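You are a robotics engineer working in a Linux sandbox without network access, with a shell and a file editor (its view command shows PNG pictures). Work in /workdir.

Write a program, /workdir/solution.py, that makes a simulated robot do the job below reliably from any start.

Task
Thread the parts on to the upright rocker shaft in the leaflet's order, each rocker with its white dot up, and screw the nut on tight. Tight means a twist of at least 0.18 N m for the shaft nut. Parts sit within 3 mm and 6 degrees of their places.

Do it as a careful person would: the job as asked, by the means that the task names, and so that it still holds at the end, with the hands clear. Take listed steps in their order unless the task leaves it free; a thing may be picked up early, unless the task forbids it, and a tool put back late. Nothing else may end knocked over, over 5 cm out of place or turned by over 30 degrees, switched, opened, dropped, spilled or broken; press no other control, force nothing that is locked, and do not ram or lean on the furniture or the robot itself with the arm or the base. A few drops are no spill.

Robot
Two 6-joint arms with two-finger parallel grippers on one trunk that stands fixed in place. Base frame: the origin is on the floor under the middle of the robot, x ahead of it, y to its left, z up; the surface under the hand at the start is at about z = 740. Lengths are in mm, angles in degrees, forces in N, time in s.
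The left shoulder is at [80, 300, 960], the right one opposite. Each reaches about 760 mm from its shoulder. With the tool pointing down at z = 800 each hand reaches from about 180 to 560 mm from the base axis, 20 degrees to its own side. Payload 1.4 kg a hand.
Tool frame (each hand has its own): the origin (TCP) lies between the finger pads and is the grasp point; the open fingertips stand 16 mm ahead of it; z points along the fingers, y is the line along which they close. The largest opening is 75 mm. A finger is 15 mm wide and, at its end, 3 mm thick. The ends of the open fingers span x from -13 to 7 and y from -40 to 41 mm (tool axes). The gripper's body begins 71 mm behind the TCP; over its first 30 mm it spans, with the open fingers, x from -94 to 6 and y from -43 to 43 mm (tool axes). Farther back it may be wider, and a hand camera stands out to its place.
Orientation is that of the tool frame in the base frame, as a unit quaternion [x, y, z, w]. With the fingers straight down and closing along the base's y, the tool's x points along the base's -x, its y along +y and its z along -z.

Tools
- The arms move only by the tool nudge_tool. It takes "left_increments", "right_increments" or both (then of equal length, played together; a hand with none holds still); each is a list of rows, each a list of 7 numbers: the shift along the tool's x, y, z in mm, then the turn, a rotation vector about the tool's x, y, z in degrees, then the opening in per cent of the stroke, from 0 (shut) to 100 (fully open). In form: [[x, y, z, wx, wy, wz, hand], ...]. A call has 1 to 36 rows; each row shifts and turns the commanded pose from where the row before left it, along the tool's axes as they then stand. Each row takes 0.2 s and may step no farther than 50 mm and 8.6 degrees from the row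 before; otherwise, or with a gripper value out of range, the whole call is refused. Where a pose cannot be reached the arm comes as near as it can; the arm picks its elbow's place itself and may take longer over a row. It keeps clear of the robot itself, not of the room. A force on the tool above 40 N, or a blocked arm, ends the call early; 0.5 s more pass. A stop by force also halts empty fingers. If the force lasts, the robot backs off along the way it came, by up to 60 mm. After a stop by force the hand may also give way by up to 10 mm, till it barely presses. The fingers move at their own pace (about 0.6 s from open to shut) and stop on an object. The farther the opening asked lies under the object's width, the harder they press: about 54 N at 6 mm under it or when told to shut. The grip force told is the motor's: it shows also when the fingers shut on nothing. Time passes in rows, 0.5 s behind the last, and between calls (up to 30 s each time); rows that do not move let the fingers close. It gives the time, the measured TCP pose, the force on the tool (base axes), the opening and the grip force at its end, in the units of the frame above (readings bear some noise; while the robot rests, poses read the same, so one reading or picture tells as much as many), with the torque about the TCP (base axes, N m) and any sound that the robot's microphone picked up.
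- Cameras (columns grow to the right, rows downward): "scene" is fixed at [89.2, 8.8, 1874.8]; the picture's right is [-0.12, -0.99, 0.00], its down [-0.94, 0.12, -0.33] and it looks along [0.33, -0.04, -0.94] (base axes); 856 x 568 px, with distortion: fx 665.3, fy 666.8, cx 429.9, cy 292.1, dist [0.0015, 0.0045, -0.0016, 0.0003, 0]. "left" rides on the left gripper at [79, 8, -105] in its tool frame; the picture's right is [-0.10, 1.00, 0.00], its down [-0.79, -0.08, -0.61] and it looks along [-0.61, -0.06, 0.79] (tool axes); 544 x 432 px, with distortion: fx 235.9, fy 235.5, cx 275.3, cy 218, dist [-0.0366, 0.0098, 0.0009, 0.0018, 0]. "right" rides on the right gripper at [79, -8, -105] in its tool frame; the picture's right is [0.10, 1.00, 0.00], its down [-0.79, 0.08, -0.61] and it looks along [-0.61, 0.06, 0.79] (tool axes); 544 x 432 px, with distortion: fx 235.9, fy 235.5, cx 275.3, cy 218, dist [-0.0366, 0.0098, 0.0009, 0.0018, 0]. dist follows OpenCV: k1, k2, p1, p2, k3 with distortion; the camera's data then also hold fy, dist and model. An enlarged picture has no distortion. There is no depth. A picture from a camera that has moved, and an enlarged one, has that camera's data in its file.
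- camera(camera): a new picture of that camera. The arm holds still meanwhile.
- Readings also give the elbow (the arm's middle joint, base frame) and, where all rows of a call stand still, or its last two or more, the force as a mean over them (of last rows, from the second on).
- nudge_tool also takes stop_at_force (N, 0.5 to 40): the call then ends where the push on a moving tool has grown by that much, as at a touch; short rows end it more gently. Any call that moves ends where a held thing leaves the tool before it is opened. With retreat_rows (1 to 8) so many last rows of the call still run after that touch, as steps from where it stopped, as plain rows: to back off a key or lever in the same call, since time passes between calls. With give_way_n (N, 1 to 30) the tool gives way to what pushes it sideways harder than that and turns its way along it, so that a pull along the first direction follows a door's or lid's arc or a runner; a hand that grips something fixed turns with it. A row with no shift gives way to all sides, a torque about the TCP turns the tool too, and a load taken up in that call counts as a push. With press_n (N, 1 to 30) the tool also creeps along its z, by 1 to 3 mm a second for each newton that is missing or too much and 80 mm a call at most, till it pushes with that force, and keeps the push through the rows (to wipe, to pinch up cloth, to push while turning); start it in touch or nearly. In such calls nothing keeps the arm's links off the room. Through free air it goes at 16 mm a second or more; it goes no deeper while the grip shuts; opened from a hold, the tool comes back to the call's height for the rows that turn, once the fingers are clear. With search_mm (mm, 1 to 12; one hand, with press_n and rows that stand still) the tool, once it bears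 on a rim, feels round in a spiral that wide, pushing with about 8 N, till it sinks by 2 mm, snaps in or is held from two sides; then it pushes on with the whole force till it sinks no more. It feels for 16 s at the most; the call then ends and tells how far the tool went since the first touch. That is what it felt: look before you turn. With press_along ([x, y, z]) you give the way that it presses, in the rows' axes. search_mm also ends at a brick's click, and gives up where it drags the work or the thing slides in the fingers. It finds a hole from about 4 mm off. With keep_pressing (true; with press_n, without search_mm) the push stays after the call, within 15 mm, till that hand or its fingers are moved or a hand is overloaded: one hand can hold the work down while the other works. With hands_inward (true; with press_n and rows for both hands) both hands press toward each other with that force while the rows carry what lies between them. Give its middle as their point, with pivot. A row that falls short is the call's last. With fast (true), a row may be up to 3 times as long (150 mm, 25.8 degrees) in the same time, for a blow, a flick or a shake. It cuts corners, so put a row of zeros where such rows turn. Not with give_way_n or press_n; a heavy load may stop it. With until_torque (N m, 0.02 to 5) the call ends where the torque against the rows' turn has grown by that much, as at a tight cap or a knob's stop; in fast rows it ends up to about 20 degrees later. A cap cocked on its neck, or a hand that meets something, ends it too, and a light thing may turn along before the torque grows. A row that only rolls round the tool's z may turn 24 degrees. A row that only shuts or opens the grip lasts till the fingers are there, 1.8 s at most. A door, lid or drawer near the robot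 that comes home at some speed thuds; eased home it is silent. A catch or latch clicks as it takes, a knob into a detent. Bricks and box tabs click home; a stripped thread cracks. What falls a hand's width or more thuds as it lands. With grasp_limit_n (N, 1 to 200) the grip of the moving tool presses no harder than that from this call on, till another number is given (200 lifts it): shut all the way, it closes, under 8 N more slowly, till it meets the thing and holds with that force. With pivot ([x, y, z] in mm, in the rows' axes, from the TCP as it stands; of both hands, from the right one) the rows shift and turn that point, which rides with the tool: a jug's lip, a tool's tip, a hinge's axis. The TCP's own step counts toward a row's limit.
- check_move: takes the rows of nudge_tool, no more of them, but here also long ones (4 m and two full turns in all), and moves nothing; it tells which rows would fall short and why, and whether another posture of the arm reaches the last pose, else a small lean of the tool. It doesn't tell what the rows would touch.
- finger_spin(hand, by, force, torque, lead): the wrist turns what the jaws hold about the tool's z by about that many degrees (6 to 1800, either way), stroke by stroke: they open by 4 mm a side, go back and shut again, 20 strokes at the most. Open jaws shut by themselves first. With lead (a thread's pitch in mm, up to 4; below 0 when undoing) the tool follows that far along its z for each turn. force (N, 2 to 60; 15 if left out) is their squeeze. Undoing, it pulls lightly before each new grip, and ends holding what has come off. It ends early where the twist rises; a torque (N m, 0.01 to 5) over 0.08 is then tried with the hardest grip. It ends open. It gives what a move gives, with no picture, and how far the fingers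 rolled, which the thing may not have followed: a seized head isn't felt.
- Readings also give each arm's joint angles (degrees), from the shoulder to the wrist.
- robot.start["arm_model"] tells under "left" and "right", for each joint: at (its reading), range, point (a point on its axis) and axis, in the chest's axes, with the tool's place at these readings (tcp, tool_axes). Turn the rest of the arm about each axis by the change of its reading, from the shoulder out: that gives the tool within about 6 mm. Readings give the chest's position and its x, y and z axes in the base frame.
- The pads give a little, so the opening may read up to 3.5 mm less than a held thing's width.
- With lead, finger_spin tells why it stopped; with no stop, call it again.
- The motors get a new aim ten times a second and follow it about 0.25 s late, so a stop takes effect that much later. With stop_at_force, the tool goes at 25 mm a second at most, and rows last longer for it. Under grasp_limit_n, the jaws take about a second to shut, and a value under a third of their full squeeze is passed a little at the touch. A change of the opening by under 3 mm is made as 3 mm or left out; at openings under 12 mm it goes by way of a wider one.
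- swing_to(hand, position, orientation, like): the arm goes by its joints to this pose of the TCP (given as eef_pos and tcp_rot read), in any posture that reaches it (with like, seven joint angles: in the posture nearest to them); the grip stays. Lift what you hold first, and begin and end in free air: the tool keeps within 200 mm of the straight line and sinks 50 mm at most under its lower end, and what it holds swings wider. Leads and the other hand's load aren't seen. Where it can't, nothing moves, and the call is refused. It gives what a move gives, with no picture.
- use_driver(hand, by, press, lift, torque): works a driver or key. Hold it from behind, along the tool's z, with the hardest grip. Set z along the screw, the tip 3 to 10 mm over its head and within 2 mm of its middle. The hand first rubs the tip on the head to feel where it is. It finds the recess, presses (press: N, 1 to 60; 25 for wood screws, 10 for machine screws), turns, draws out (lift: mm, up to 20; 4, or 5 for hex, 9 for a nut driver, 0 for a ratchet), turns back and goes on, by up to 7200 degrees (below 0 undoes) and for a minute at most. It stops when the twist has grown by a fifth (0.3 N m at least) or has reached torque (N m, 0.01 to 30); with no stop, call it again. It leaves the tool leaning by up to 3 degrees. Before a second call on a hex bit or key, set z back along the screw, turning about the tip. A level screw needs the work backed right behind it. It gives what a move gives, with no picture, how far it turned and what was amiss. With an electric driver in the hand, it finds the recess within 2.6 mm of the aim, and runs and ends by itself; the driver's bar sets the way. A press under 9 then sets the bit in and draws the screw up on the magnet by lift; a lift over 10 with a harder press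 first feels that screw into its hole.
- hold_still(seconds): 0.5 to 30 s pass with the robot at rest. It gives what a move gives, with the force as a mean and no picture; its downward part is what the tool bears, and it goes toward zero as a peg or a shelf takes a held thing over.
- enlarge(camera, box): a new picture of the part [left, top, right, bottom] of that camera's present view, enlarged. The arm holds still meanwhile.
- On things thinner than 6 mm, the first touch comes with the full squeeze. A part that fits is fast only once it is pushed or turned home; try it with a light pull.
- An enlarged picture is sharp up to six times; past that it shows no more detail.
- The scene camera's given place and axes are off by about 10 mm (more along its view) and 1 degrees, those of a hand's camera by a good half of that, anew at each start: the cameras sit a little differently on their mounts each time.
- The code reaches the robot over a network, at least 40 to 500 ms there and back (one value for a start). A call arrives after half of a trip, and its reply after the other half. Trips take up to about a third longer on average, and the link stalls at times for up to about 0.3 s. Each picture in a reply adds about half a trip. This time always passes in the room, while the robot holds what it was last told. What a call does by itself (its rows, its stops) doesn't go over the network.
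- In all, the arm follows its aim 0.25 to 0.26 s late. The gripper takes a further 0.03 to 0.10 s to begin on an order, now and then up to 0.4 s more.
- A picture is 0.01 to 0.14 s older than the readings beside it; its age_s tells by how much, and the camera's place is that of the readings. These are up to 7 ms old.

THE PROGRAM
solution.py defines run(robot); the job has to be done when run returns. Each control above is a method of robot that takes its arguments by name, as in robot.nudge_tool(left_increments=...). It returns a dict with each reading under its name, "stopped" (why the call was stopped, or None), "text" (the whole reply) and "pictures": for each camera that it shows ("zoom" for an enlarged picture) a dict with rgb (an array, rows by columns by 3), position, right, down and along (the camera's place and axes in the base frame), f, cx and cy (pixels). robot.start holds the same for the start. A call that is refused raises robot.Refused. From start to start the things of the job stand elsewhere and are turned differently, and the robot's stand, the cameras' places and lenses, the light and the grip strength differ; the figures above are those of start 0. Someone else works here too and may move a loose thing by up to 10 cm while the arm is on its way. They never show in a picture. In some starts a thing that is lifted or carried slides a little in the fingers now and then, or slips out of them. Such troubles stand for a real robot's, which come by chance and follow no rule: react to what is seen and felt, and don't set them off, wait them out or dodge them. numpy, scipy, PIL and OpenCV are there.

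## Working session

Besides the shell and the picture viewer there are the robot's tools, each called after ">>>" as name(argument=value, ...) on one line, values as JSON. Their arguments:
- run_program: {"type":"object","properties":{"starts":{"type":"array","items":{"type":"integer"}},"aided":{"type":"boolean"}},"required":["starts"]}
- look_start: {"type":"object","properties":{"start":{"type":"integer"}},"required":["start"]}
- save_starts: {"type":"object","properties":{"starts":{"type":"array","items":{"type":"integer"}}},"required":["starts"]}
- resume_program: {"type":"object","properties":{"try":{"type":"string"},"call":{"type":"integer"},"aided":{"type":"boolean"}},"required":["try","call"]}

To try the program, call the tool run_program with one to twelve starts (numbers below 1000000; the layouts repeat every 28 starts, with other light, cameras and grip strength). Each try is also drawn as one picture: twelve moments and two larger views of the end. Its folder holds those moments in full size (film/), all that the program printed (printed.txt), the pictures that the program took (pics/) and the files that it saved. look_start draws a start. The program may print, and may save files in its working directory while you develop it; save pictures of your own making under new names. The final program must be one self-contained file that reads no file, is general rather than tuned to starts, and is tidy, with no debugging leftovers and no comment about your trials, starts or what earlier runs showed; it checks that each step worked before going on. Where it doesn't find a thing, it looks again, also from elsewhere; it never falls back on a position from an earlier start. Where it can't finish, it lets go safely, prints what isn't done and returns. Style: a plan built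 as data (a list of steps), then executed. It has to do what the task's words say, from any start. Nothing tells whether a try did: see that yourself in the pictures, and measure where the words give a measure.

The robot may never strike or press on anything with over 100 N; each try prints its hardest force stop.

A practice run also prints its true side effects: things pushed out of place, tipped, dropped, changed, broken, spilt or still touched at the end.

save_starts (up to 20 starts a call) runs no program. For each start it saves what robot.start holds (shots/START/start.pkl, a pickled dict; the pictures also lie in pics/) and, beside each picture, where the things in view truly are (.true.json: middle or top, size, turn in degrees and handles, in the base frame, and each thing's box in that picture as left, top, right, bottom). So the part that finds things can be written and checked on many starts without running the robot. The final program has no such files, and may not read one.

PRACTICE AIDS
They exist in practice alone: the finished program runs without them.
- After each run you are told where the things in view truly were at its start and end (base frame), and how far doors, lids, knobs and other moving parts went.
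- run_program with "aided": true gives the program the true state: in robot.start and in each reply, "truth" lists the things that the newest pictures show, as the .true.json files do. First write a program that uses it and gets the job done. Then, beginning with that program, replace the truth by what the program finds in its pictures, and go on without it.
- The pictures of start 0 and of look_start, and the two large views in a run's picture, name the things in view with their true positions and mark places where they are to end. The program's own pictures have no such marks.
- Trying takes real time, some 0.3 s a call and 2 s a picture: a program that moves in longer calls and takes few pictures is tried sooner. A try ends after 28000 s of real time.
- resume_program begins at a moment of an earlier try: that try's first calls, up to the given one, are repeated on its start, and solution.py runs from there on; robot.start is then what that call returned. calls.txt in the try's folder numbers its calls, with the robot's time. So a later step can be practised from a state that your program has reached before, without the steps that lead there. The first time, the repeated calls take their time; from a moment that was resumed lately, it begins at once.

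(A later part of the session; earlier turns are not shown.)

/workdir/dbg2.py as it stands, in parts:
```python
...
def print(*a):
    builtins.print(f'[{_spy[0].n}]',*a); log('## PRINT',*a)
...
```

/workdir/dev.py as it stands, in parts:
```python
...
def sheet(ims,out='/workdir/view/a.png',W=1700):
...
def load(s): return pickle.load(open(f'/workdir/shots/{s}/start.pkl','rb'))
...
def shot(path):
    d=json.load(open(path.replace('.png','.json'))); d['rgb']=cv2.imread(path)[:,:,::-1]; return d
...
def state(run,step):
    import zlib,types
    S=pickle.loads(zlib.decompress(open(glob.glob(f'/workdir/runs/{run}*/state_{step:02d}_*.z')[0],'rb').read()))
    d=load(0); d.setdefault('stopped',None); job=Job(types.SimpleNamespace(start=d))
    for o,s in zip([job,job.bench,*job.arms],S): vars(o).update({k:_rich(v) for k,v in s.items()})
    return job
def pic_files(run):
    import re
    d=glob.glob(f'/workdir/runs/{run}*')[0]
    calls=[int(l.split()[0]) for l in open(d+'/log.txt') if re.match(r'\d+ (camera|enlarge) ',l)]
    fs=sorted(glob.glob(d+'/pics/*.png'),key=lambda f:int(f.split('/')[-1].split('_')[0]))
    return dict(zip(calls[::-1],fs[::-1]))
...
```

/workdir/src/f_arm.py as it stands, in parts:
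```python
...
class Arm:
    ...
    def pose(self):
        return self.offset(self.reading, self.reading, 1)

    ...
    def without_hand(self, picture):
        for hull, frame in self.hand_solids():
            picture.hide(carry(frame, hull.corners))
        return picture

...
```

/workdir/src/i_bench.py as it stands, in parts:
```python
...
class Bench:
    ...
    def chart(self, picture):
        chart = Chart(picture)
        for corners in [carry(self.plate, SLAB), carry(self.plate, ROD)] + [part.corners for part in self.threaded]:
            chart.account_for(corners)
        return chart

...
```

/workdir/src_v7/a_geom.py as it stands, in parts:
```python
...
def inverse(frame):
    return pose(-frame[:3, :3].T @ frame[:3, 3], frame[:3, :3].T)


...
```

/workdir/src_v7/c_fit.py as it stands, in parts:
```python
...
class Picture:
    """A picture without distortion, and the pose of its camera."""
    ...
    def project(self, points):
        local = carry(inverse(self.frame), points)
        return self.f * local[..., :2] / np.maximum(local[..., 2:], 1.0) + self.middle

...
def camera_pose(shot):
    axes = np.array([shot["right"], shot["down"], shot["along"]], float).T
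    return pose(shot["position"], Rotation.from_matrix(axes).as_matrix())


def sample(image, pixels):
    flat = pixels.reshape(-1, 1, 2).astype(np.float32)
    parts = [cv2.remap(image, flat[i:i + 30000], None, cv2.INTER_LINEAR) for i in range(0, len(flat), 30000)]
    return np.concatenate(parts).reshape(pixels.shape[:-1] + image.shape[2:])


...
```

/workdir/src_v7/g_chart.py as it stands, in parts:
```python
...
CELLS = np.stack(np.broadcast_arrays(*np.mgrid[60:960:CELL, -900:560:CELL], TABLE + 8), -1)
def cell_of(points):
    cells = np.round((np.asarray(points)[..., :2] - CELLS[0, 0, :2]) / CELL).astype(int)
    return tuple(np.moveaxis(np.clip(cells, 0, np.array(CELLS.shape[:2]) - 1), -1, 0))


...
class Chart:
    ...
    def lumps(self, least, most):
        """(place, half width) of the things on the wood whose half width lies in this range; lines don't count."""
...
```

View /workdir/view/a.png

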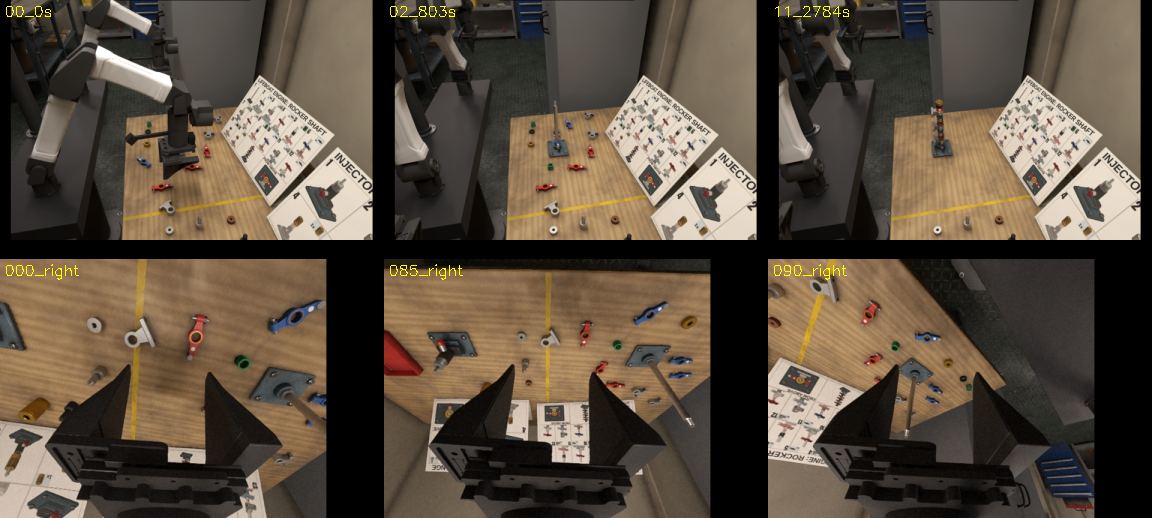

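```bash
cd /workdir && cat src/h_kinds.py src/j_plan.py
```

```text
# ---------------------------------------------------------------- the parts

# How a part may come to lie when it falls: the pose of its shape, the slants and the lean from which a hand takes it,
# and the way (ahead, up, lean) along which that hand, canted about the part's x, rolls it over.
Tumble = namedtuple("Tumble", "frame slants lean way cant", defaults=[0])
FACE_DOWN = Tumble(pose(14 * UP, turn([180, 0, 0])), [0], -24,
                   [(48, 38, 57), (36, 30, 57), (16, 23, 54), (0, 17, 49), (-10, 14, 45)])
ON_EDGES = [Tumble(pose((0, 7, 12.5), turn([90, 0, 0]) @ turn(UP * angle)), [0, 180], 28,
                   [(0, 26, 28), (0, 23, 28)], -52) for angle in (-11, 191)]
ON_FOOT = Tumble(pose((-9, 0, 32), np.roll(np.eye(3), 1, 0)), [0, 180], 50, [(18, 31, 15), (28, 23, 15), (36, 12, 15)])
ON_FLANK = Tumble(pose((14, 9, 13.6), turn([90, 0, 0]) @ turn(UP * -111.4)), [0, 180], 28,
                  [(0, 29, 28), (0, 26, 28)], -52)
ON_SIDE = Tumble(pose((-10, 0, 10.65), turn([0, 90, 0])), [0, 180], -18, [(0, 17, 48), (0, 13, 45)])


class Kind:
    """A kind of part, the right way up or after a tumble.

    height and width are its hub's, and the fingers take it at grip_height. They come from one of its sides (headings
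    from its own x; none for a round part). balls cover what juts out. Its paint, at the points named, differs from
    wood in redness and yellowness by amounts within tint. A fit counts from the quality least.
    """

    def __init__(self, name, shape, height, width, grip_height, least, paint, tint, sides=(), balls=(), dot=None,
                 tumble=None):
        self.name, self.height, self.width, self.grip_height = name, height, width, grip_height
        self.solids = placed(shape, tumble.frame if tumble else np.eye(4))
        self.least, self.sides, self.dot, self.tumble = least, sides, dot, tumble
        self.paint, self.tint = np.array(paint, float), np.array(tint, float)
        self.balls = np.array([(0, 0, height / 2, width / 2 + 1), *balls], float)
        lows, highs = self.balls[:, :2] - self.balls[:, 3:], self.balls[:, :2] + self.balls[:, 3:]
        self.corners = box((*lows.min(0), 0), (*highs.max(0), height)).corners

    def balls_at(self, frame):
        return np.c_[carry(frame, self.balls[:, :3]), self.balls[:, 3]]

    def looks_right(self, picture, fit):
        """Whether the paint and the dot agree with a fit. Where glare hides a metal's tint, a closer fit has to do."""
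        wood = tone_at(picture, fit.frame[:3, 3] * [1, 1, 0] + TABLE * UP + ring_points(48, 0, 5)[0])
        paint = tone_at(picture, carry(fit.frame, self.paint))
        tint = (paint - wood)[:2]
        tinted = ((tint > self.tint[:, 0]) & (tint < self.tint[:, 1])).all()
        if self.dot:
            contrast = tone_at(picture, carry(fit.frame, self.dot + ring_points(1.5, 0, 1)[0])) - paint
            return tinted and (self.tumble is None) == (contrast[2] > 0.2 and norm(contrast) > 1.4)
        return tinted or (paint[2] - wood[2] > 0.35 and fit.quality > self.least + 0.2)


def tone_at(picture, points):
    return np.median(tones(sample(picture.rgb, picture.project(points))), 0)


def rocker_kinds(name, nose, tint):
    paint = [(-14, 3, 12), (-14, -3, 12), (-18, 0, 12), (-17, 3, 12), (-17, -3, 12)]
    balls = [(18, 0, 7, 9), (nose, 0, 7, 8), (-26, 6, 7, 8), (-26, -6, 7, 8)]
    dot, ridge = (12 + nose * 0.22, 0.4, 12), [(0, -3, 25), (0, 3, 25), (-15, 0, 22), (15, 0, 16), (20, 0, 15)]
    ends = [(0, 0, 12, 13), (19, 0, 9, 9), (nose, 0, 6, 8), (-28, 0, 12, 8), (-25, 0, 24, 8)]
    return ([Kind(name, rocker(nose), 14, 25, 9.5, 0.45, paint, tint, (0, 180), balls, dot, tumble)
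             for tumble in (None, FACE_DOWN)]
            + [Kind(name, rocker(nose), 31, 14, 19, 0.5, ridge, tint, (0, 180), ends, None, edge) for edge in ON_EDGES])


GREY = [(-3.4, 0.2), (-3.2, -0.7)]
INLET, *FALLEN_INLETS = rocker_kinds("blue inlet rocker", 32, [(-20, -1.4), (-20, -1.8)])
EXHAUST, *FALLEN_EXHAUSTS = rocker_kinds("red exhaust rocker", 36, [(0.2, 20), (-4, 0.5)])
PEDESTAL = Kind("pedestal", pedestal(), 18, 27.2, 13.5, 0.32, [(x, y, 18) for x in (-5, 0, 5) for y in (-17, -22)],
                GREY, (90, -90), [(x, -26, 9, 10) for x in (-17, 0, 17)])
FALLEN_PEDESTALS = [
    Kind("pedestal", pedestal(), 45.6, 27.2, 30, 0.55, [(x, y, 44) for x in (-5, 0, 5) for y in (-7, 7)],
         GREY, (0, 180), [(0, 0, 33, 14), (0, -15, 5, 11), (0, 15, 5, 11)], tumble=ON_FOOT),
    Kind("pedestal", pedestal(), 47.6, 18, 22, 0.55, [(x, y, 26) for x in (9, 14, 19) for y in (-4, 4)],
         GREY, (0, 180), [(14, 0, 14, 14), (-17, 0, 10, 11), (-5, 0, 39, 11)], tumble=ON_FLANK)]
SPRING = Kind("spring", spring(), 20, 21.3, 13.5, 0.40, ring_points(9, 19.5, 4)[0], [(-30, -1.8), (-1.4, 9)])
FALLEN_SPRING = Kind("spring", spring(), 21.3, 21.3, 10, 0.5, [(x, y, 21) for x in range(-8, 9, 2) for y in (-3, 3)],
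                     SPRING.tint, (0, 180), tumble=ON_SIDE)
COLLAR = Kind("collar", collar(), 8, 25.8, 7.3, 0.68, ring_points(10.2, 8, 4)[0], GREY)
NUT = Kind("nut", nut(), 14, 28.6, 10.3, 0.42, ring_points(10, 14, 4)[0], [(-3, 3), (1.0, 20)])
KINDS = [INLET, EXHAUST, PEDESTAL, SPRING, COLLAR, NUT,
         *FALLEN_INLETS, *FALLEN_EXHAUSTS, *FALLEN_PEDESTALS, FALLEN_SPRING]
ORDER = [INLET, PEDESTAL, EXHAUST, SPRING] * 2 + [INLET, PEDESTAL, EXHAUST, COLLAR]     # as the leaflet has it


class Part:
    def __init__(self, kind, frame):
        self.kind, self.frame = kind, frame

    @property
    def balls(self):
        return self.kind.balls_at(self.frame)

    @property
    def corners(self):
        return carry(self.frame, self.kind.corners)

    @property
    def solids(self):
        return [(solid, self.frame @ frame) for solid, frame in self.kind.solids]


def best_fit(picture, solids, guesses, reach, doubt, screens=(), pitch=1.2):
    """Tries all the guesses roughly, and the likeliest ones closely."""
    fits = []
    for _, rough in search(picture, solids, guesses, reach, screens, 1.0, 2 * pitch, keep=4):
        turned = [moved(rough, spin=UP * angle) for angle in (-4, -2, 0, 2, 4)]
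        (_, start), = search(picture, solids, turned, 2.5, screens, 4.0, 1.3 * pitch)
        fits.append(refine([picture], solids, start, doubt, screens, pitch=pitch))
    return max(fits, key=lambda fit: fit.quality)


def propped_up(picture, kind, frame, screens=()):
    """A fit of a part that lies aslant on something else, about in this pose, or None."""
    fit = locate(picture, kind.solids, moved(frame, 8 * UP), spread(5, 5, 7, 11, 11, 5), screens, 150)
    return fit if fit.quality > 0.6 else None


def identify(picture, place, screens=()):
    """The part that lies near a place on the bench, or None."""
    found = [(0.0, None)]
    for kind in KINDS:
        guesses = [level(place, yaw) for yaw in (range(0, 360, 10) if kind.sides else [0])]
        fit = best_fit(picture, kind.solids, guesses, 25, spread(20, 20, 0, 0, 0, 20), screens)
        if kind.sides and fit.quality < 0.55 and kind.looks_right(picture, fit):
            fit = propped_up(picture, kind, fit.frame, screens) or fit
        if kind.looks_right(picture, fit):
            merit = (fit.quality - kind.least) * (3 if len(kind.balls) > 1 else 1)     # a ring fits any hub
            found.append((merit, Part(kind, on_table(fit.frame, picture)) if fit.quality > 0.39 else None))
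    return max(found, key=lambda pair: pair[0])[1]


def on_table(frame, picture):
    """The frame moved along the line of sight to the height of the bench, and made level."""
    sight = frame[:3, 3] - picture.frame[:3, 3]
    return level(frame[:3, 3] + sight * (TABLE - frame[2, 3]) / sight[2], yaw_of(frame))


# ---------------------------------------------------------------- choosing holds

HOVER, BACK_OFF, WIDE, SPARE = 55.0, 55.0, 48.0, 15.0
OVER_TIP = TIP + 25
LEAN_HEIGHT = TIP - 55      # a part can go down so far before the hand has to lean clear of the shaft
LOW_LEAN, FIRST_TURN = 60, 50
Hold = namedtuple("Hold", "arm slant lean askew")
Course = namedtuple("Course", "merit first last lean drop")
Choice = namedtuple("Choice", "merit how part hold goal")


def ease(arm, poses, room, opening):
    """For each row of poses the reach and the room that there is to spare; under zero it cannot be done."""
    spare = np.minimum(arm.freedom(poses.reshape(-1, 4, 4)).reshape(len(poses), -1).min(1), SPARE)
    able = spare > 0
    if able.any():
        gaps = room.clearance(arm.side, poses[able].reshape(-1, 4, 4), opening).reshape(able.sum(), -1).min(1)
        spare[able] = np.minimum(spare[able], 1.5 * gaps - 1.5)
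    return spare


def backed_off(poses):
    return poses @ pose((0, 0, -BACK_OFF))


def way_out(frame):
    """The way of an open hand from the shaft: first up, for it trails too low to pass over what juts out."""
    return [moved(frame, 15 * UP), backed_off(frame)]


def holds_of(sides, arms, leans=range(5, 51, 5)):
    slants = [(side + off, abs(off)) for side in sides for off in range(-24, 25, 8)]
    return [Hold(arm, slant, lean, askew) for arm in arms for lean in leans
            for slant, askew in slants or [(slant, 0) for slant in range(0, 360, 15)]]


def hand_on(frame, height, slant, lean):
    """The pose of a hand with its fingertips at this height on a part's axis."""
    return grip_pose(frame[:3, 3] + height * UP, yaw_of(frame) + slant, lean)


def rolls(tumble, hold):
    """Whether a part can be rolled over with this hold after a tumble."""
    return tumble is not None and hold.slant in tumble.slants and hold.lean == tumble.lean


def rolling_way(part, hold):
    """The poses of a hand that has tipped a fallen part up and now rolls it over."""
    tumble, heading = part.kind.tumble, yaw_of(part.frame) + hold.slant
    ahead, up, leans = np.transpose(tumble.way)
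    points = carry(level(part.frame[:3, 3], heading), np.c_[ahead, 0 * up, up])
    return np.array([swung(grip_pose(point, heading, lean), point, part.frame[:3, 0] * tumble.cant)
                     for point, lean in zip(points, leans)])


def bench_ease(holds, frame, height, opening, room):
    """How well each hold can come down on a part that lies on the bench in this pose."""
    merits = np.zeros(len(holds))
    for arm in {hold.arm for hold in holds}:
        chosen = [number for number, hold in enumerate(holds) if hold.arm is arm]
        slants, leans, askew = np.array([holds[number][1:] for number in chosen], float).T
        poses = np.repeat(hand_on(frame, height, slants, leans)[:, None], 3, 1)
        poses[..., 2, 3] += [0, 20, HOVER]
        spare = ease(arm, poses, room, opening)
        sideways = wrap(yaw_of(frame) + slants - to_polar(arm.side, frame)[1])
        awkward = ((leans - 30) / 40) ** 2 + (askew / 40) ** 2 + (sideways / 250) ** 2
        merits[chosen] = np.minimum(spare, spare / (1 + awkward))
    return merits


def grip_ease(holds, part, room):
    """How well each hold can take a part from the bench and, where it is meant to, roll it over."""
    merits = bench_ease(holds, part.frame, part.kind.grip_height, WIDE, room)
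    for number, hold in enumerate(holds):
        if rolls(part.kind.tumble, hold):
            merits[number] = min(merits[number], ease(hold.arm, rolling_way(part, hold)[None], room, WIDE)[0])
    return merits


def suits_shaft(kind, hold):
    """Whether what juts out of the part stays clear of the fingers when they lean low."""
    return hold.askew <= (8 if kind is PEDESTAL else 16)


def best_course(bench, room, kind, hold):
    """The best headings and lean with which a hold takes a part over the tip and down to its seat."""
    if not suits_shaft(kind, hold):
        return Course(-1, 0, 0, 0, 0)
    on_top = kind in (COLLAR, NUT)
    arm, seat = hold.arm, max(bench.seat, LEAN_HEIGHT * on_top)
    bearing = to_polar(arm.side, bench.plate)[1]
    if kind.sides:
        last = bearing + wrap(bench.seat_yaw + hold.slant - bearing)
        headings = [(first, last) for first in np.linspace(last, bearing, 4)]
    else:
        headings = [(first, first - FIRST_TURN * (kind is NUT)) for first in bearing + np.arange(-45, 46, 15)]
    leans = [hold.lean] * (seat >= LEAN_HEIGHT) + [LOW_LEAN] * (not on_top)
    ways = [(*pair, lean, drop) for pair in headings for lean in leans for drop in ([0] if bench.stack else [0, 7, 14])]
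    middle = max(LEAN_HEIGHT, seat + 3)
    stops = np.array([[(OVER_TIP, first, hold.lean), (middle, first, hold.lean), (middle, first, lean),
                       (middle, last, lean), (seat + drop, last, lean)] for first, last, lean, drop in ways])
    poses = grip_pose(bench.plate[:3, 3] + (stops[..., :1] + kind.grip_height) * UP, stops[..., 1], stops[..., 2])
    merits = ease(arm, np.concatenate([poses, backed_off(poses[:, -1:])], 1), room, kind.width + 14)
    merits /= [1 + abs(first - last) / 400 + drop / 10 + (lean != leans[0]) for first, last, lean, drop in ways]
    return Course(merits.max(), *ways[merits.argmax()])


def best_regrip(bench, arms, part):
    """The hold on a part on the shaft, and the turn with it, that bring the part nearest to its place."""
    kind, room = part.kind, bench.room_off_shaft()
    wanted = wrap(bench.seat_yaw - yaw_of(part.frame)) if kind.sides else 0
    turns = [wanted] + [share * way for share in (0.75, 0.5, 0.3) for way in (wanted, wanted - 360 * np.sign(wanted))
                        if abs(wanted) > 20]
    heights = np.array([part.frame[2, 3]] * 2 + [TABLE + bench.seat]) + kind.grip_height
    places = np.c_[np.tile(bench.plate[:2, 3], (3, 1)), heights]
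    options = [(0.0, None, None)]
    for hold, angle in itertools.product(holds_of(kind.sides, arms, [LOW_LEAN]), turns):
        if suits_shaft(kind, hold):
            poses = grip_pose(places, yaw_of(part.frame) + hold.slant + angle * np.array([0, 0.5, 1]), hold.lean)
            spare = ease(hold.arm, np.vstack([poses, backed_off(poses[::2])])[None], room, kind.width + 18)[0]
            options.append((min(spare, 8) / (20 + abs(wrap(wanted - angle)) + hold.askew), hold, angle))
    _, hold, angle = max(options, key=lambda option: option[0])
    if hold is None:
        raise Trouble(f"no hand can take the {kind.name} where it sits on the shaft")
    return hold, angle


def best_strokes(bench, arms):
    """The arm, the lean, the first heading and the clockwise span with which the nut can be turned farthest."""
    room, options = bench.room_off_shaft(), []
    for arm, lean in itertools.product(arms, range(25, 51, 5)):
        headings = to_polar(arm.side, bench.plate)[1] - np.linspace(-60, 60, 17)
        poses = grip_pose(bench.on_shaft(THREAD_START + NUT.grip_height)[:3, 3], headings, lean)
        spare = ease(arm, np.stack([poses, backed_off(poses)], 1), room, WIDE)
        if (spare > 4).any():
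            run = largest(spare > 4)
            merit = run.sum() + spare[run].min() / 5 - lean / 20
            options.append((merit, arm, lean, headings[run][0], np.ptp(headings[run])))
    best = max(options, key=lambda option: option[0], default=None)
    if best is None or best[-1] < 20:
        raise Trouble("no hand can turn the nut")
    return best[1:]


def best_pick(parts, picks, goals):
    """The merit, the part and the number of the hold that suits both the picking and what follows."""
    merits = np.minimum(picks, goals)
    merits *= 1 + 0.01 * (picks + goals) * (merits > 0)
    which, number = np.unravel_index(merits.argmax(), merits.shape)
    return merits.max(), parts[which], number


def relays(bench, parts, holds, picks, goals):
    """Choices that lay a part down in a clearing, once or twice, to take it from there with a better hold."""
    kind, room = parts[0].kind, bench.room(bench.parts + bench.finished)
    places = [level(place, yaw) for place in bench.clearings[:14] for yaw in range(0, 360, 30 if kind.sides else 90)]
    eases = np.array([grip_ease(holds, Part(kind, place), room) for place in places])
    for _ in range(2 if places else 0):
        onward = np.minimum(eases, goals).max(1, keepdims=True)
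        worth = np.minimum(eases, onward) * (1 + 0.005 * np.maximum(eases + onward, 0))
        goals = worth.max(0)
        merit, part, number = best_pick(parts, picks, goals)
        yield Choice(0.25 * merit, "lay", part, holds[number], places[worth[:, number].argmax()])
        goals = 0.25 * goals


def slides(bench, part, holds):
    """Choices that slide a part, with the fingertips in its bore, to where it is easier to take."""
    kind, room = part.kind, bench.room_without(part)
    hooks = holds_of((), {hold.arm for hold in holds}, (30, 40, 50))
    at_start = bench_ease(hooks, part.frame, kind.height + 1, 0, room)
    before = max(grip_ease(holds, part, room).max(), 0)
    steadiness = 1 if kind.height < 0.8 * kind.width else 0.05     # a tall part may topple
    for shift in np.vstack([ring_points(length, 0, length / 2)[0] for length in (45, 90)]):
        frames = [moved(part.frame, share * shift) for share in np.linspace(0, 1, 12)]
        gaps = [room.gap(kind.balls_at(frame)) for frame in frames]
        if min(gaps) > min(gaps[0], 4) - 0.3 and room.inland(frames[-1]) > 40 and bench.away(frames[-1]) > 90:
            merits = np.min([at_start] + [bench_ease(hooks, f, kind.height + 1, 0, room) for f in frames[5::6]], 0)
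            gain = grip_ease(holds, Part(kind, frames[-1]), room).max() - before
            merit = min(merits.max(), max(gain, 0.1)) * (1 + 0.01 * gain) / (25 + 0.05 * norm(shift))
            way = np.linspace(0 * shift, shift @ part.frame[:3, :3], 12) + (kind.height - 1) * UP
            yield Choice(merit * steadiness, "push", part, hooks[merits.argmax()], way)


def best_courses(bench, kind, holds):
    room = bench.room_off_shaft()
    keys = [hold if kind.sides else hold._replace(slant=0) for hold in holds]
    courses = {key: best_course(bench, room, kind, key) for key in set(keys)}
    return [courses[key] for key in keys]


def pick_eases(bench, parts, holds):
    return np.array([grip_ease(holds, part, bench.room_without(part)) for part in parts])


def is_like(hold, other):
    return hold.arm is other.arm and abs(hold.lean - other.lean) <= 5 and abs(wrap(hold.slant - other.slant)) <= 15


def handlings(bench, arms, parts, tried):
    """Choices that take one of some like parts to the shaft or roll it over, or else lay or slide it elsewhere."""
    kind = parts[0].kind
    holds = holds_of(kind.sides, arms)
    if kind.tumble:
        holds += [Hold(arm, slant, kind.tumble.lean, 0) for arm in arms for slant in kind.tumble.slants]
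        how, courses = "roll", [Course(SPARE * rolls(kind.tumble, hold), 0, 0, 0, 0) for hold in holds]
    else:
        how, courses = "take", best_courses(bench, kind, holds)
    goals = np.array([course.merit for course in courses])
    picks = pick_eases(bench, parts, holds) * [0.5 ** sum(is_like(hold, other) for other in tried) for hold in holds]
    merit, part, number = best_pick(parts, picks, goals)
    choices = [Choice(merit, how, part, holds[number], courses[number])]
    if merit < 4:
        choices += relays(bench, parts, holds, picks, goals)
    if max(choice.merit for choice in choices) < 0.5:
        choices += [choice for part in parts for choice in slides(bench, part, holds)]
    return choices


def choose(bench, arms, parts, tried):
    """What to do next with one of these parts; those that lie the right way up come first."""
    for kind in KINDS:
        like = [part for part in parts if part.kind is kind]
        if like:
            best = max(handlings(bench, arms, like, tried), key=lambda choice: choice.merit)
            if best.merit > 0:
                return best
    raise Trouble(f"no hand can take a {parts[0].kind.name} from where it lies")


def eviction(bench, arms):
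    """A choice that gets a part into the open which the stack would later make hard to take, or None."""
    for part in sorted((part for part in bench.parts if not part.kind.tumble), key=lambda part: bench.away(part.frame)):
        holds = holds_of(part.kind.sides, arms)
        far = grip_ease(holds, part, bench.room([], with_shaft=False)).max()
        later = grip_ease(holds, part, bench.room(bench.finished)).max()
        if later < min(6, 0.7 * far) or bench.away(part.frame) < 70:
            picks = pick_eases(bench, [part], holds)
            goals = np.array([course.merit for course in best_courses(bench, part.kind, holds)])
            choices = [*relays(bench, [part], holds, picks, goals), *slides(bench, part, holds)]
            best = max(choices, key=lambda choice: choice.merit, default=None)
            if best and best.merit > 0:
                return best
    return None
```

```bash
cd /workdir && awk '/STEP 3 /,/STEP 4 /' runs/067_start393/log.txt | grep -vE "^# fit .* propped_up q0\.[0-5]" | cut -c1-150 | head -90; cat dbg2.py | head -120
```

```text
## STEP 3 find the parts at call 42
43 t161.4 left rows1 g100 {} pos[100.1, 495.8, 1009.6] o75.0 gf0.1 F[0.7, -0.1, 1.0] T[0.04, -0.02, 0.05] heard=None stop=None
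44 t162.5 left rows2 g100 {} pos[98.1, 495.8, 1008.6] o75.0 gf0.1 F[1.0, -1.0, 0.3] T[-0.01, 0.0, 0.02] heard=None stop=None
   > glide miss [ 0.1  0.3 -1.5 -0.   0.1 -0.1] free 13
45 t165.6 left rows12 g100 {} pos[287.0, 287.1, 1005.8] o75.0 gf0.1 F[-2.2, 0.5, -2.0] T[-0.02, -0.05, 0.0] heard=None stop=None
   > glide miss [ 0.9 -1.3  1.3  0.4 -0.2  0. ] free 10
46 camera {'camera': 'left'}
47 enlarge {'camera': 'left', 'box': [78, 116, 214, 224]}
## lump [470.  80.] ('blue inlet rocker', array([468.,  85.]), 90, 0)
48 enlarge {'camera': 'left', 'box': [69, 56, 205, 164]}
## lump [356. 114.] ('collar', array([358., 111.]), -2, 0)
49 t176.2 left rows8 g100 {} pos[231.7, 115.9, 1007.6] o75.0 gf0.0 F[-0.4, 2.9, -3.0] T[0.0, 0.04, -0.02] heard=None stop=None
   > glide miss [ 2.1  0.6  2.1  0.3 -0.4  0.3] free 10
50 camera {'camera': 'left'}
51 enlarge {'camera': 'left', 'box': [210, 230, 346, 338]}
## lump [ 734. -344.] ('pedestal FALLEN13', array([ 757., -365.]), 52, 0)
## lump [ 634. -306.] None
## lump [ 562. -306.] None
## lump [ 676. -304.] ('pedestal', array([ 680., -274.]), 94, 0)
# fit d032 propped_up q0.77 d [ 5.4 -0.5 19.7 16.2 11.7  0. ] 
## lump [ 576. -382.] ('pedestal', array([ 639., -506.]), -58, 0)
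52 enlarge {'camera': 'left', 'box': [210, 228, 346, 336]}
## lump [ 720. -332.] None
## lump [ 576. -382.] None
# fit d035 propped_up q0.64 d [10.4 14.8 -9.2 -0.5 26.  -3.7] 
## lump [ 656. -306.] None
53 t220.3 left rows7 g100 {} pos[357.4, 62.3, 1028.2] o75.0 gf0.0 F[-3.5, 1.4, -2.7] T[0.0, 0.04, 0.05] heard=None stop=None
   > glide miss [-2.8 -2.6  0.3 -0.5  0.  -0. ] free 13
54 camera {'camera': 'left'}
55 enlarge {'camera': 'left', 'box': [115, 162, 251, 270]}
## lump [ 592. -462.] None
## lump [ 454. -312.] None
56 enlarge {'camera': 'left', 'box': [48, 100, 184, 208]}
## lump [ 352. -312.] None
## lump [ 336. -312.] None
## lump [ 398. -396.] None
57 t253.2 left rows26 g100 {} pos[97.1, 494.6, 1007.9] o75.0 gf0.1 F[0.2, 2.1, 1.9] T[-0.01, 0.02, 0.01] heard=None stop=None
   > glide miss [ 1.1  1.5 -0.7 -0.4  0.2  0. ] free 10
58 t254.1 right rows1 g100 {} pos[95.0, -581.1, 1014.2] o75.0 gf0.1 F[1.3, -1.3, 0.4] T[0.0, 0.0, 0.02] heard=None stop=None
59 t255.1 right rows2 g100 {} pos[92.5, -576.9, 1009.2] o75.0 gf0.1 F[0.4, 0.9, 0.3] T[-0.02, 0.03, -0.05] heard=None stop=None
   > glide miss [-0.9 -1.4  1.5 -0.4  0.4 -0.2] free 21
60 t258.2 right rows12 g100 {} pos[287.8, -354.4, 1010.3] o75.0 gf0.1 F[2.7, -1.6, 1.5] T[0.02, -0.04, 0.02] heard=None stop=None
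   > glide miss [ 1.8 -2.   0.1 -0.2  0.1  0.1] free 13
61 camera {'camera': 'right'}
62 enlarge {'camera': 'right', 'box': [208, 187, 344, 295]}
# fit d045 propped_up q0.67 d [ 0.  -0.6 -0.1 -3.6  2.3  0.9] 
## lump [ 730. -322.] ('pedestal FALLEN13', array([ 787., -336.]), 0, 0)
## lump [ 584. -402.] None
63 enlarge {'camera': 'right', 'box': [167, 118, 303, 226]}
## lump [ 492. -404.] None
## lump [ 474. -332.] None
64 t281.0 right rows8 g100 {} pos[230.1, -175.4, 1013.5] o75.0 gf0.0 F[1.8, 1.0, 2.9] T[0.03, -0.03, 0.0] heard=None stop=None
   > glide miss [ 0.1 -2.  -1.  -0.  -0.1  0.1] free 11
65 camera {'camera': 'right'}
66 t283.6 right rows7 g100 {} pos[349.5, -121.4, 1035.5] o75.0 gf0.0 F[-3.7, -1.2, -2.0] T[-0.01, 0.03, -0.03] heard=None stop=None
   > glide miss [ 0.9  0.6  0.6 -0.2 -0.1  0. ] free 13
67 camera {'camera': 'right'}
68 t289.9 right rows26 g100 {} pos[92.6, -580.6, 1014.2] o75.0 gf0.1 F[0.9, 0.7, 0.5] T[0.04, -0.02, 0.03] heard=None stop=None
   > glide miss [-0.9  2.3 -3.5  0.1 -0.1  0.1] free 11
## STEP 4 make room round the shaft at call 68


# ---- tracing (development only)
import traceback, base64, builtins
_spy=[None]
def log(*a):
    _spy[0].f.write(' '.join(str(x) for x in a)+'\n'); _spy[0].f.flush()
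def print(*a):
    builtins.print(f'[{_spy[0].n}]',*a); log('## PRINT',*a)
def near_truth(place,r=60,low=700):
    T=getattr(_spy[0],'truth',None) or []
    return [(t['name'][:3],*t['centre'],t['yaw'],t.get('tilt')) for t in sorted(T,key=lambda t:t['centre'][2]) if norm(np.array(t['centre'][:2])-place[:2])<r and t['centre'][2]>low and 'yaw' in t]
_locate=locate
def locate(picture,solids,prior,doubt,screens=(),tries=24,pitch=1.0):
    t=time.process_time(); fit=_locate(picture,solids,prior,doubt,screens,tries,pitch)
    who=traceback.extract_stack(limit=4); who=[w.name for w in who if w.name not in('locate','find','wrapped')][-1]
    extra=''
    if who=='see_load':
        tr=[t for t in near_truth(fit.frame[:3,3],30) if abs(t[3]-fit.frame[2,3]-8)<9]; extra=f'yaw {yaw_of(fit.frame):.1f} z {fit.frame[2,3]:.1f} tilt {tilt_of(fit.frame):.1f} true {[(t[3:]) for t in tr]}'
    log(f'# fit d{_n[0]+1:03d} {who} q{fit.quality:.2f} d',difference(fit.frame,prior).round(1),extra)
    im=draw(picture,solids,fit.frame,screens); _n[0]+=1; cv2.imwrite(f'd{_n[0]:03d}_{who}.jpg',im); return fit
_choose=choose
def choose(bench,arms,parts,*a):
    t=time.process_time(); c=_choose(bench,arms,parts,*a)
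    log('## choice',c.how,c.part.kind.name,c.part.frame[:2,3].round(),round(yaw_of(c.part.frame)),c.hold.arm.name,c.hold[1:],f'm{c.merit:.1f}',tuple(np.round(c.goal,1).tolist()) if c.how in('take','roll') else np.round(c.goal[-1]) if c.how=='push' else (c.goal[:2,3].round(),round(yaw_of(c.goal))),f'cpu{time.process_time()-t:.1f}'); return c
_ev=eviction
def eviction(bench,arms):
    c=_ev(bench,arms)
    if c: log('## evict',c.how,c.part.kind.name,c.part.frame[:2,3].round(),round(yaw_of(c.part.frame)),c.hold.arm.name,c.hold[1:],f'm{c.merit:.1f}',np.round(c.goal[-1]) if c.how=='push' else (c.goal[:2,3].round(),round(yaw_of(c.goal))))
    return c
_identify=identify
def identify(picture,place,screens=()):
    p=_identify(picture,place,screens); log('## lump',place[:2],p and (p.kind.name+(f' FALLEN{KINDS.index(p.kind)}' if p.kind.tumble else ''),p.frame[:2,3].round(),round(yaw_of(p.frame)),round(tilt_of(p.frame)))); return p
_bf=best_fit
def best_fit(picture,solids,guesses,reach,doubt,screens=(),pitch=1.2):
    fit=_bf(picture,solids,guesses,reach,doubt,screens,pitch); who=traceback.extract_stack(limit=2)[0].name
    if who not in('identify','find_plate'):
        _n[0]+=1; log(f'# best d{_n[0]:03d} {who} q{fit.quality:.2f}',fit.frame[:3,3].round(1),f'yaw {yaw_of(fit.frame):.1f} tilt {tilt_of(fit.frame):.1f}'); cv2.imwrite(f'd{_n[0]:03d}_{who}.jpg',draw(picture,solids,fit.frame,screens))
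    return fit
_fos=Bench.find_on_shaft
def fos(self,kind,*a):
    p=_fos(self,kind,*a); log('## stack',kind.name,p and difference(p.frame,self.on_shaft(self.seat)).round(1)[[2,5]],'truth',[(t[0],*t[3:]) for t in near_truth(self.plate[:3,3],45,760)]); return p
Bench.find_on_shaft=fos
_follow=Arm.follow
def follow(self,poses,step=40.0,free=True,**o):
    r=_follow(self,poses,step,free,**o); who=[w.name for w in traceback.extract_stack(limit=5) if w.name not in('follow','move','travel','settle')][-1]
    log('   >',who,'miss',self.miss(poses[-1]).round(1),'free %.0f'%self.freedom(np.array(poses)).min()); return r
Arm.follow=follow
_cc=Arm.calibrate_camera
def cc(self):
    _cc(self); log('## mount',round(self.mount_quality,2),difference(self.mount,self.told_mount))
Arm.calibrate_camera=cc
def _plain(x):
    if isinstance(x,Part): return ('Part',x.kind.name,x.frame,[k for k in KINDS if k.name==x.kind.name].index(x.kind))
    if isinstance(x,list): return [_plain(y) for y in x]
    return x
def _rich(x):
    if isinstance(x,tuple) and x and isinstance(x[0],str) and x[0]=='Part': return Part([k for k in KINDS if k.name==x[1]][int(x[3]) if len(x)>3 else 0],x[2])
    if isinstance(x,list): return [_rich(y) for y in x]
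    return x
def dump_state(job,name):
    objs=[job,job.bench,*job.arms]
    S=[{k:_plain(v) for k,v in vars(o).items() if k not in('robot','bench','arms','whole','reply','lens','rng')} for o in objs]
    S[2]['lens'],S[3]['lens']=[dict(a.lens,rgb=a.lens['rgb']*0) for a in job.arms]
    import zlib; open(name,'wb').write(zlib.compress(pickle.dumps(S)))
_co=carry_out
def carry_out(job,step):
    i=[s is step for s in PLAN].index(True); log(f'## STEP {i} {step.name} at call {_spy[0].n}'); dump_state(job,f'state_{i:02d}_{_spy[0].n}.z')
    return _co(job,step)
RESUME=None
_run=run
def run(robot):
    if RESUME:
        import zlib; i,n,blob=RESUME; S=pickle.loads(zlib.decompress(base64.b64decode(blob)))
        robot.start.setdefault('pictures',{}); robot.start['pictures'].update(left=S[2]['lens'],right=S[3]['lens'],scene=dict(S[2]['lens'],position=[0,0,9000]))
        if 'left_eef_pos' not in robot.start: robot.start.update({k:v for k,v in robot.hold_still(seconds=0.5).items() if k!='pictures'}); n+=1
    _spy[0]=Spy(robot); t=time.process_time()
    try:
        if RESUME:
            _spy[0].n=n; job=Job(_spy[0])
            for o,s in zip([job,job.bench,*job.arms],S): vars(o).update({k:_rich(v) for k,v in s.items()})
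            job.bench.overview()
            if 'experiment' in globals(): experiment(job)
            else:
                for step in PLAN[i:]:
                    if not carry_out(job,step): print('Not done',step.name); break
        else: _run(_spy[0])
    except Exception: traceback.print_exc(limit=-4)
    pickle.dump(({a:b for a,b in robot.start.items() if a!='pictures'},_spy[0].rec),open('rec.pkl','wb'))
    print('cpu',round(time.process_time()-t))
_wring=Arm.wring
def wring(self,poses,limit):
    T=near_truth(poses[0][:3,3],45,930); r=_wring(self,poses,limit)
    if r>=SNUG:
        log('## WRING',len(poses),limit,r,'gf',_spy[0].rec[-1][3][self.name+'_gripper_force'],'before',[(t[0],t[4]) for t in T])
    return r
Arm.wring=wring
_lg=Job.let_go
def let_go(self,arm,opening):
    nut=arm.load is not None and arm.load.kind is NUT and self.twist>=SNUG
    _lg(self,arm,opening)
    if nut:
        arm.picture(self.bench.newest.corners,60); log('## AFTER',[(t[0],t[4]) for t in near_truth(self.bench.plate[:3,3],45,930)])
Job.let_go=let_go
```

```bash
cd /workdir && cat dev.py; cat build.sh; cat > t90.py <<'EOF'
import json,glob,numpy as np
from collections import defaultdict
ext=defaultdict(list)
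for s in range(28):
    f=glob.glob(f'shots/{s}/pics/*scene*.true.json')[0]
    t=json.load(open(f))
    if s==0: print(json.dumps(t)[:700])
EOF
python3 t90.py
```

```text
import glob,pickle,json,sys,time
for f in sorted(glob.glob('/workdir/src/[a-y]_*.py')): exec(compile(open(f).read(),f,'exec'))
np.set_printoptions(precision=2,suppress=True,linewidth=200)
def draw(pic,solids,T,k=2,screens=(),gamma=.6,crop=True,im=None,col=(0,255,0),pitch=1.0):
    P,_=outline(solids,carry(inverse(T),pic.frame[:3,3]),pitch,[(s,inverse(T)@f) for s,f in screens]); uv=pic.project(carry(T,P))
    if im is None:
        im=(255*(pic.rgb[:,:,::-1]/255.)**gamma).astype(np.uint8); im=cv2.resize(im,None,fx=k,fy=k,interpolation=cv2.INTER_CUBIC)
    for u,v in uv[pic.shows(uv)]: cv2.circle(im,(int(round((u+.5)*k-.5)),int(round((v+.5)*k-.5))),1 if k>1 else 0,col,-1)
    if crop and pic.shows(uv).any():
        uv=uv[pic.shows(uv)]; a=np.maximum(uv.min(0)-12,0)*k; b=(uv.max(0)+12)*k; im=im[int(a[1]):int(b[1]),int(a[0]):int(b[0])]
    return im
def sheet(ims,out='/workdir/view/a.png',W=1700):
    rows=[[]]
    for im in ims:
        if sum(i.shape[1] for i in rows[-1])+im.shape[1]>W and rows[-1]: rows.append([])
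        rows[-1].append(im[:,:W])
    o=[]
    for r in rows:
        H=max(i.shape[0] for i in r); x=np.hstack([np.pad(i,((0,H-i.shape[0]),(0,0),(0,0))) for i in r]); o.append(np.pad(x,((0,0),(0,W-x.shape[1]),(0,0))))
    cv2.imwrite(out,np.vstack(o))
def load(s): return pickle.load(open(f'/workdir/shots/{s}/start.pkl','rb'))
def truth(s,c='scene'): return json.load(open(f'/workdir/shots/{s}/pics/000_{c}.true.json'))['things']
SH={'exhaust rocker':(rocker(36),(3.5,0)),'inlet rocker':(rocker(32),(1.5,0)),'shaft pedestal':(pedestal(),(0,-9)),'end collar':(collar(),(0,0)),'shaft nut':(nut(),(0,0)),'spacer spring':(spring(),(0,0))}
def tpose(t): return level([*t['centre'][:2],740],t['yaw'])@pose(-np.r_[SH[t['name']][1],0])
def tplate(s):
    if s%28==23: return level([340,-370,740],-135)
    c=[t['centre'] for t in truth(s%28) if t['name']=='new spacer'][0]; return level([c[0]+60,c[1]+370,740],-90)
def shot(path):
    d=json.load(open(path.replace('.png','.json'))); d['rgb']=cv2.imread(path)[:,:,::-1]; return d
def scatter(x,y,c=None,title='',size=(480,300),yr=None):
    x,y=np.array(x,float),np.array(y,float); W,H=size; im=np.full((H,W,3),255,np.uint8); x0,x1=x.min(),x.max()+1e-9; y0,y1=yr or (y.min(),y.max()+1e-9)
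    X=lambda v:int(40+(v-x0)/(x1-x0)*(W-50)); Y=lambda v:int(H-20-(v-y0)/(y1-y0)*(H-40))
    for v in np.linspace(y0,y1,7): cv2.line(im,(40,Y(v)),(W,Y(v)),(220,220,220)); cv2.putText(im,f'{v:.1f}',(0,Y(v)+4),0,.38,(0,0,0))
    for v in np.linspace(x0,x1,5): cv2.putText(im,f'{v:.1f}',(X(v)-22,H-4),0,.38,(0,0,0))
    for i in range(len(x)):
        t=0 if c is None else float(np.clip(c[i],-1,1)); cv2.circle(im,(X(x[i]),Y(y[i])),2,(int(128-127*t),int(150*(1-abs(t))),int(128+127*t)),-1)
    cv2.putText(im,title,(50,14),0,.5,(0,0,0)); return im
def _rich(x):
    if isinstance(x,tuple) and x and isinstance(x[0],str) and x[0]=='Part': return Part([k for k in KINDS if k.name==x[1]][int(x[3]) if len(x)>3 else 0],x[2])
    if isinstance(x,list): return [_rich(y) for y in x]
    return x
def state(run,step):
    import zlib,types
    S=pickle.loads(zlib.decompress(open(glob.glob(f'/workdir/runs/{run}*/state_{step:02d}_*.z')[0],'rb').read()))
    d=load(0); d.setdefault('stopped',None); job=Job(types.SimpleNamespace(start=d))
    for o,s in zip([job,job.bench,*job.arms],S): vars(o).update({k:_rich(v) for k,v in s.items()})
    return job
def pic_files(run):
    import re
    d=glob.glob(f'/workdir/runs/{run}*')[0]
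    calls=[int(l.split()[0]) for l in open(d+'/log.txt') if re.match(r'\d+ (camera|enlarge) ',l)]
    fs=sorted(glob.glob(d+'/pics/*.png'),key=lambda f:int(f.split('/')[-1].split('_')[0]))
    return dict(zip(calls[::-1],fs[::-1]))
def scene_pic(run,call,b):
    p=Picture(shot(pic_files(run)[call])); p.frame=b.correction@p.frame; return p
def tilt_of(frame): return np.degrees(np.arccos(np.clip(frame[2,2],-1,1)))
#!/bin/bash
cd /workdir; if [ "$1" = exp ]; then cat src/[a-y]_*.py dbg.py exp.py > solution.py; elif [ "$1" = dbg ]; then cat src/[a-y]_*.py dbg.py dbg2.py > solution.py; else cat src/[a-y]_*.py > solution.py; fi; python3 -m py_compile solution.py
{"time_s": 0.0, "things": [{"name": "inlet rocker", "centre": [346.0, -67.0, 747.0], "size": [71.0, 27.0, 14.0], "yaw": -80.0, "tilt": 0, "foot_top_z": [740.0, 754.0], "box": [431, 361, 471, 382]}, {"name": "shaft pedestal", "centre": [657.0, -161.0, 749.0], "size": [48.0, 46.0, 18.0], "yaw": -23.0, "tilt": 0, "foot_top_z": [740.0, 758.0], "box": [466, 194, 492, 220]}, {"name": "exhaust rocker", "centre": [399.0, -400.0, 747.0], "size": [75.0, 27.0, 14.0], "yaw": 170.0, "tilt": 0, "foot_top_z": [740.0, 754.0], "box": [622, 298, 638, 323]}, {"name": "spacer spring", "centre": [352.0, 98.0, 750.0], "size": [22.0, 22.0, 20.0], "yaw": -87.0, "tilt": 0, "foot_top_z": [740.0, 760.0], "box": [350, 
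```

```bash
cd /workdir && cat > t90.py <<'EOF'
from dev import *
run='067_start393'
job=state(run,3); b=job.bench; pf=pic_files(run); ims=[]
for call,arm in ((46,0),(50,0),(54,0),(61,1),(65,1),(67,1)):
    a=job.arms[arm]; s=shot(pf[call]); a.reading=camera_pose(s)@inverse(a.told_mount); a.opening=75
    p=a.without_hand(Picture(s,a.pose@a.mount)); c=b.chart(p)
    im=np.clip(sample(p.rgb,p.project(CELLS)),0,255).astype(np.uint8)[...,::-1].copy(); im[~c.seen]=0
    im[c.wood]=im[c.wood]*0.6+np.array([0,90,0])
    for pl,g in c.lumps(7,32): cv2.circle(im,tuple(int(v) for v in cell_of(pl)[::-1]),int(g/2),(0,0,255),1)
    ims.append(im[::-1,::-1][:, 100:660])
sheet(ims)
EOF
python3 t90.py
```

```text
(no output)
```

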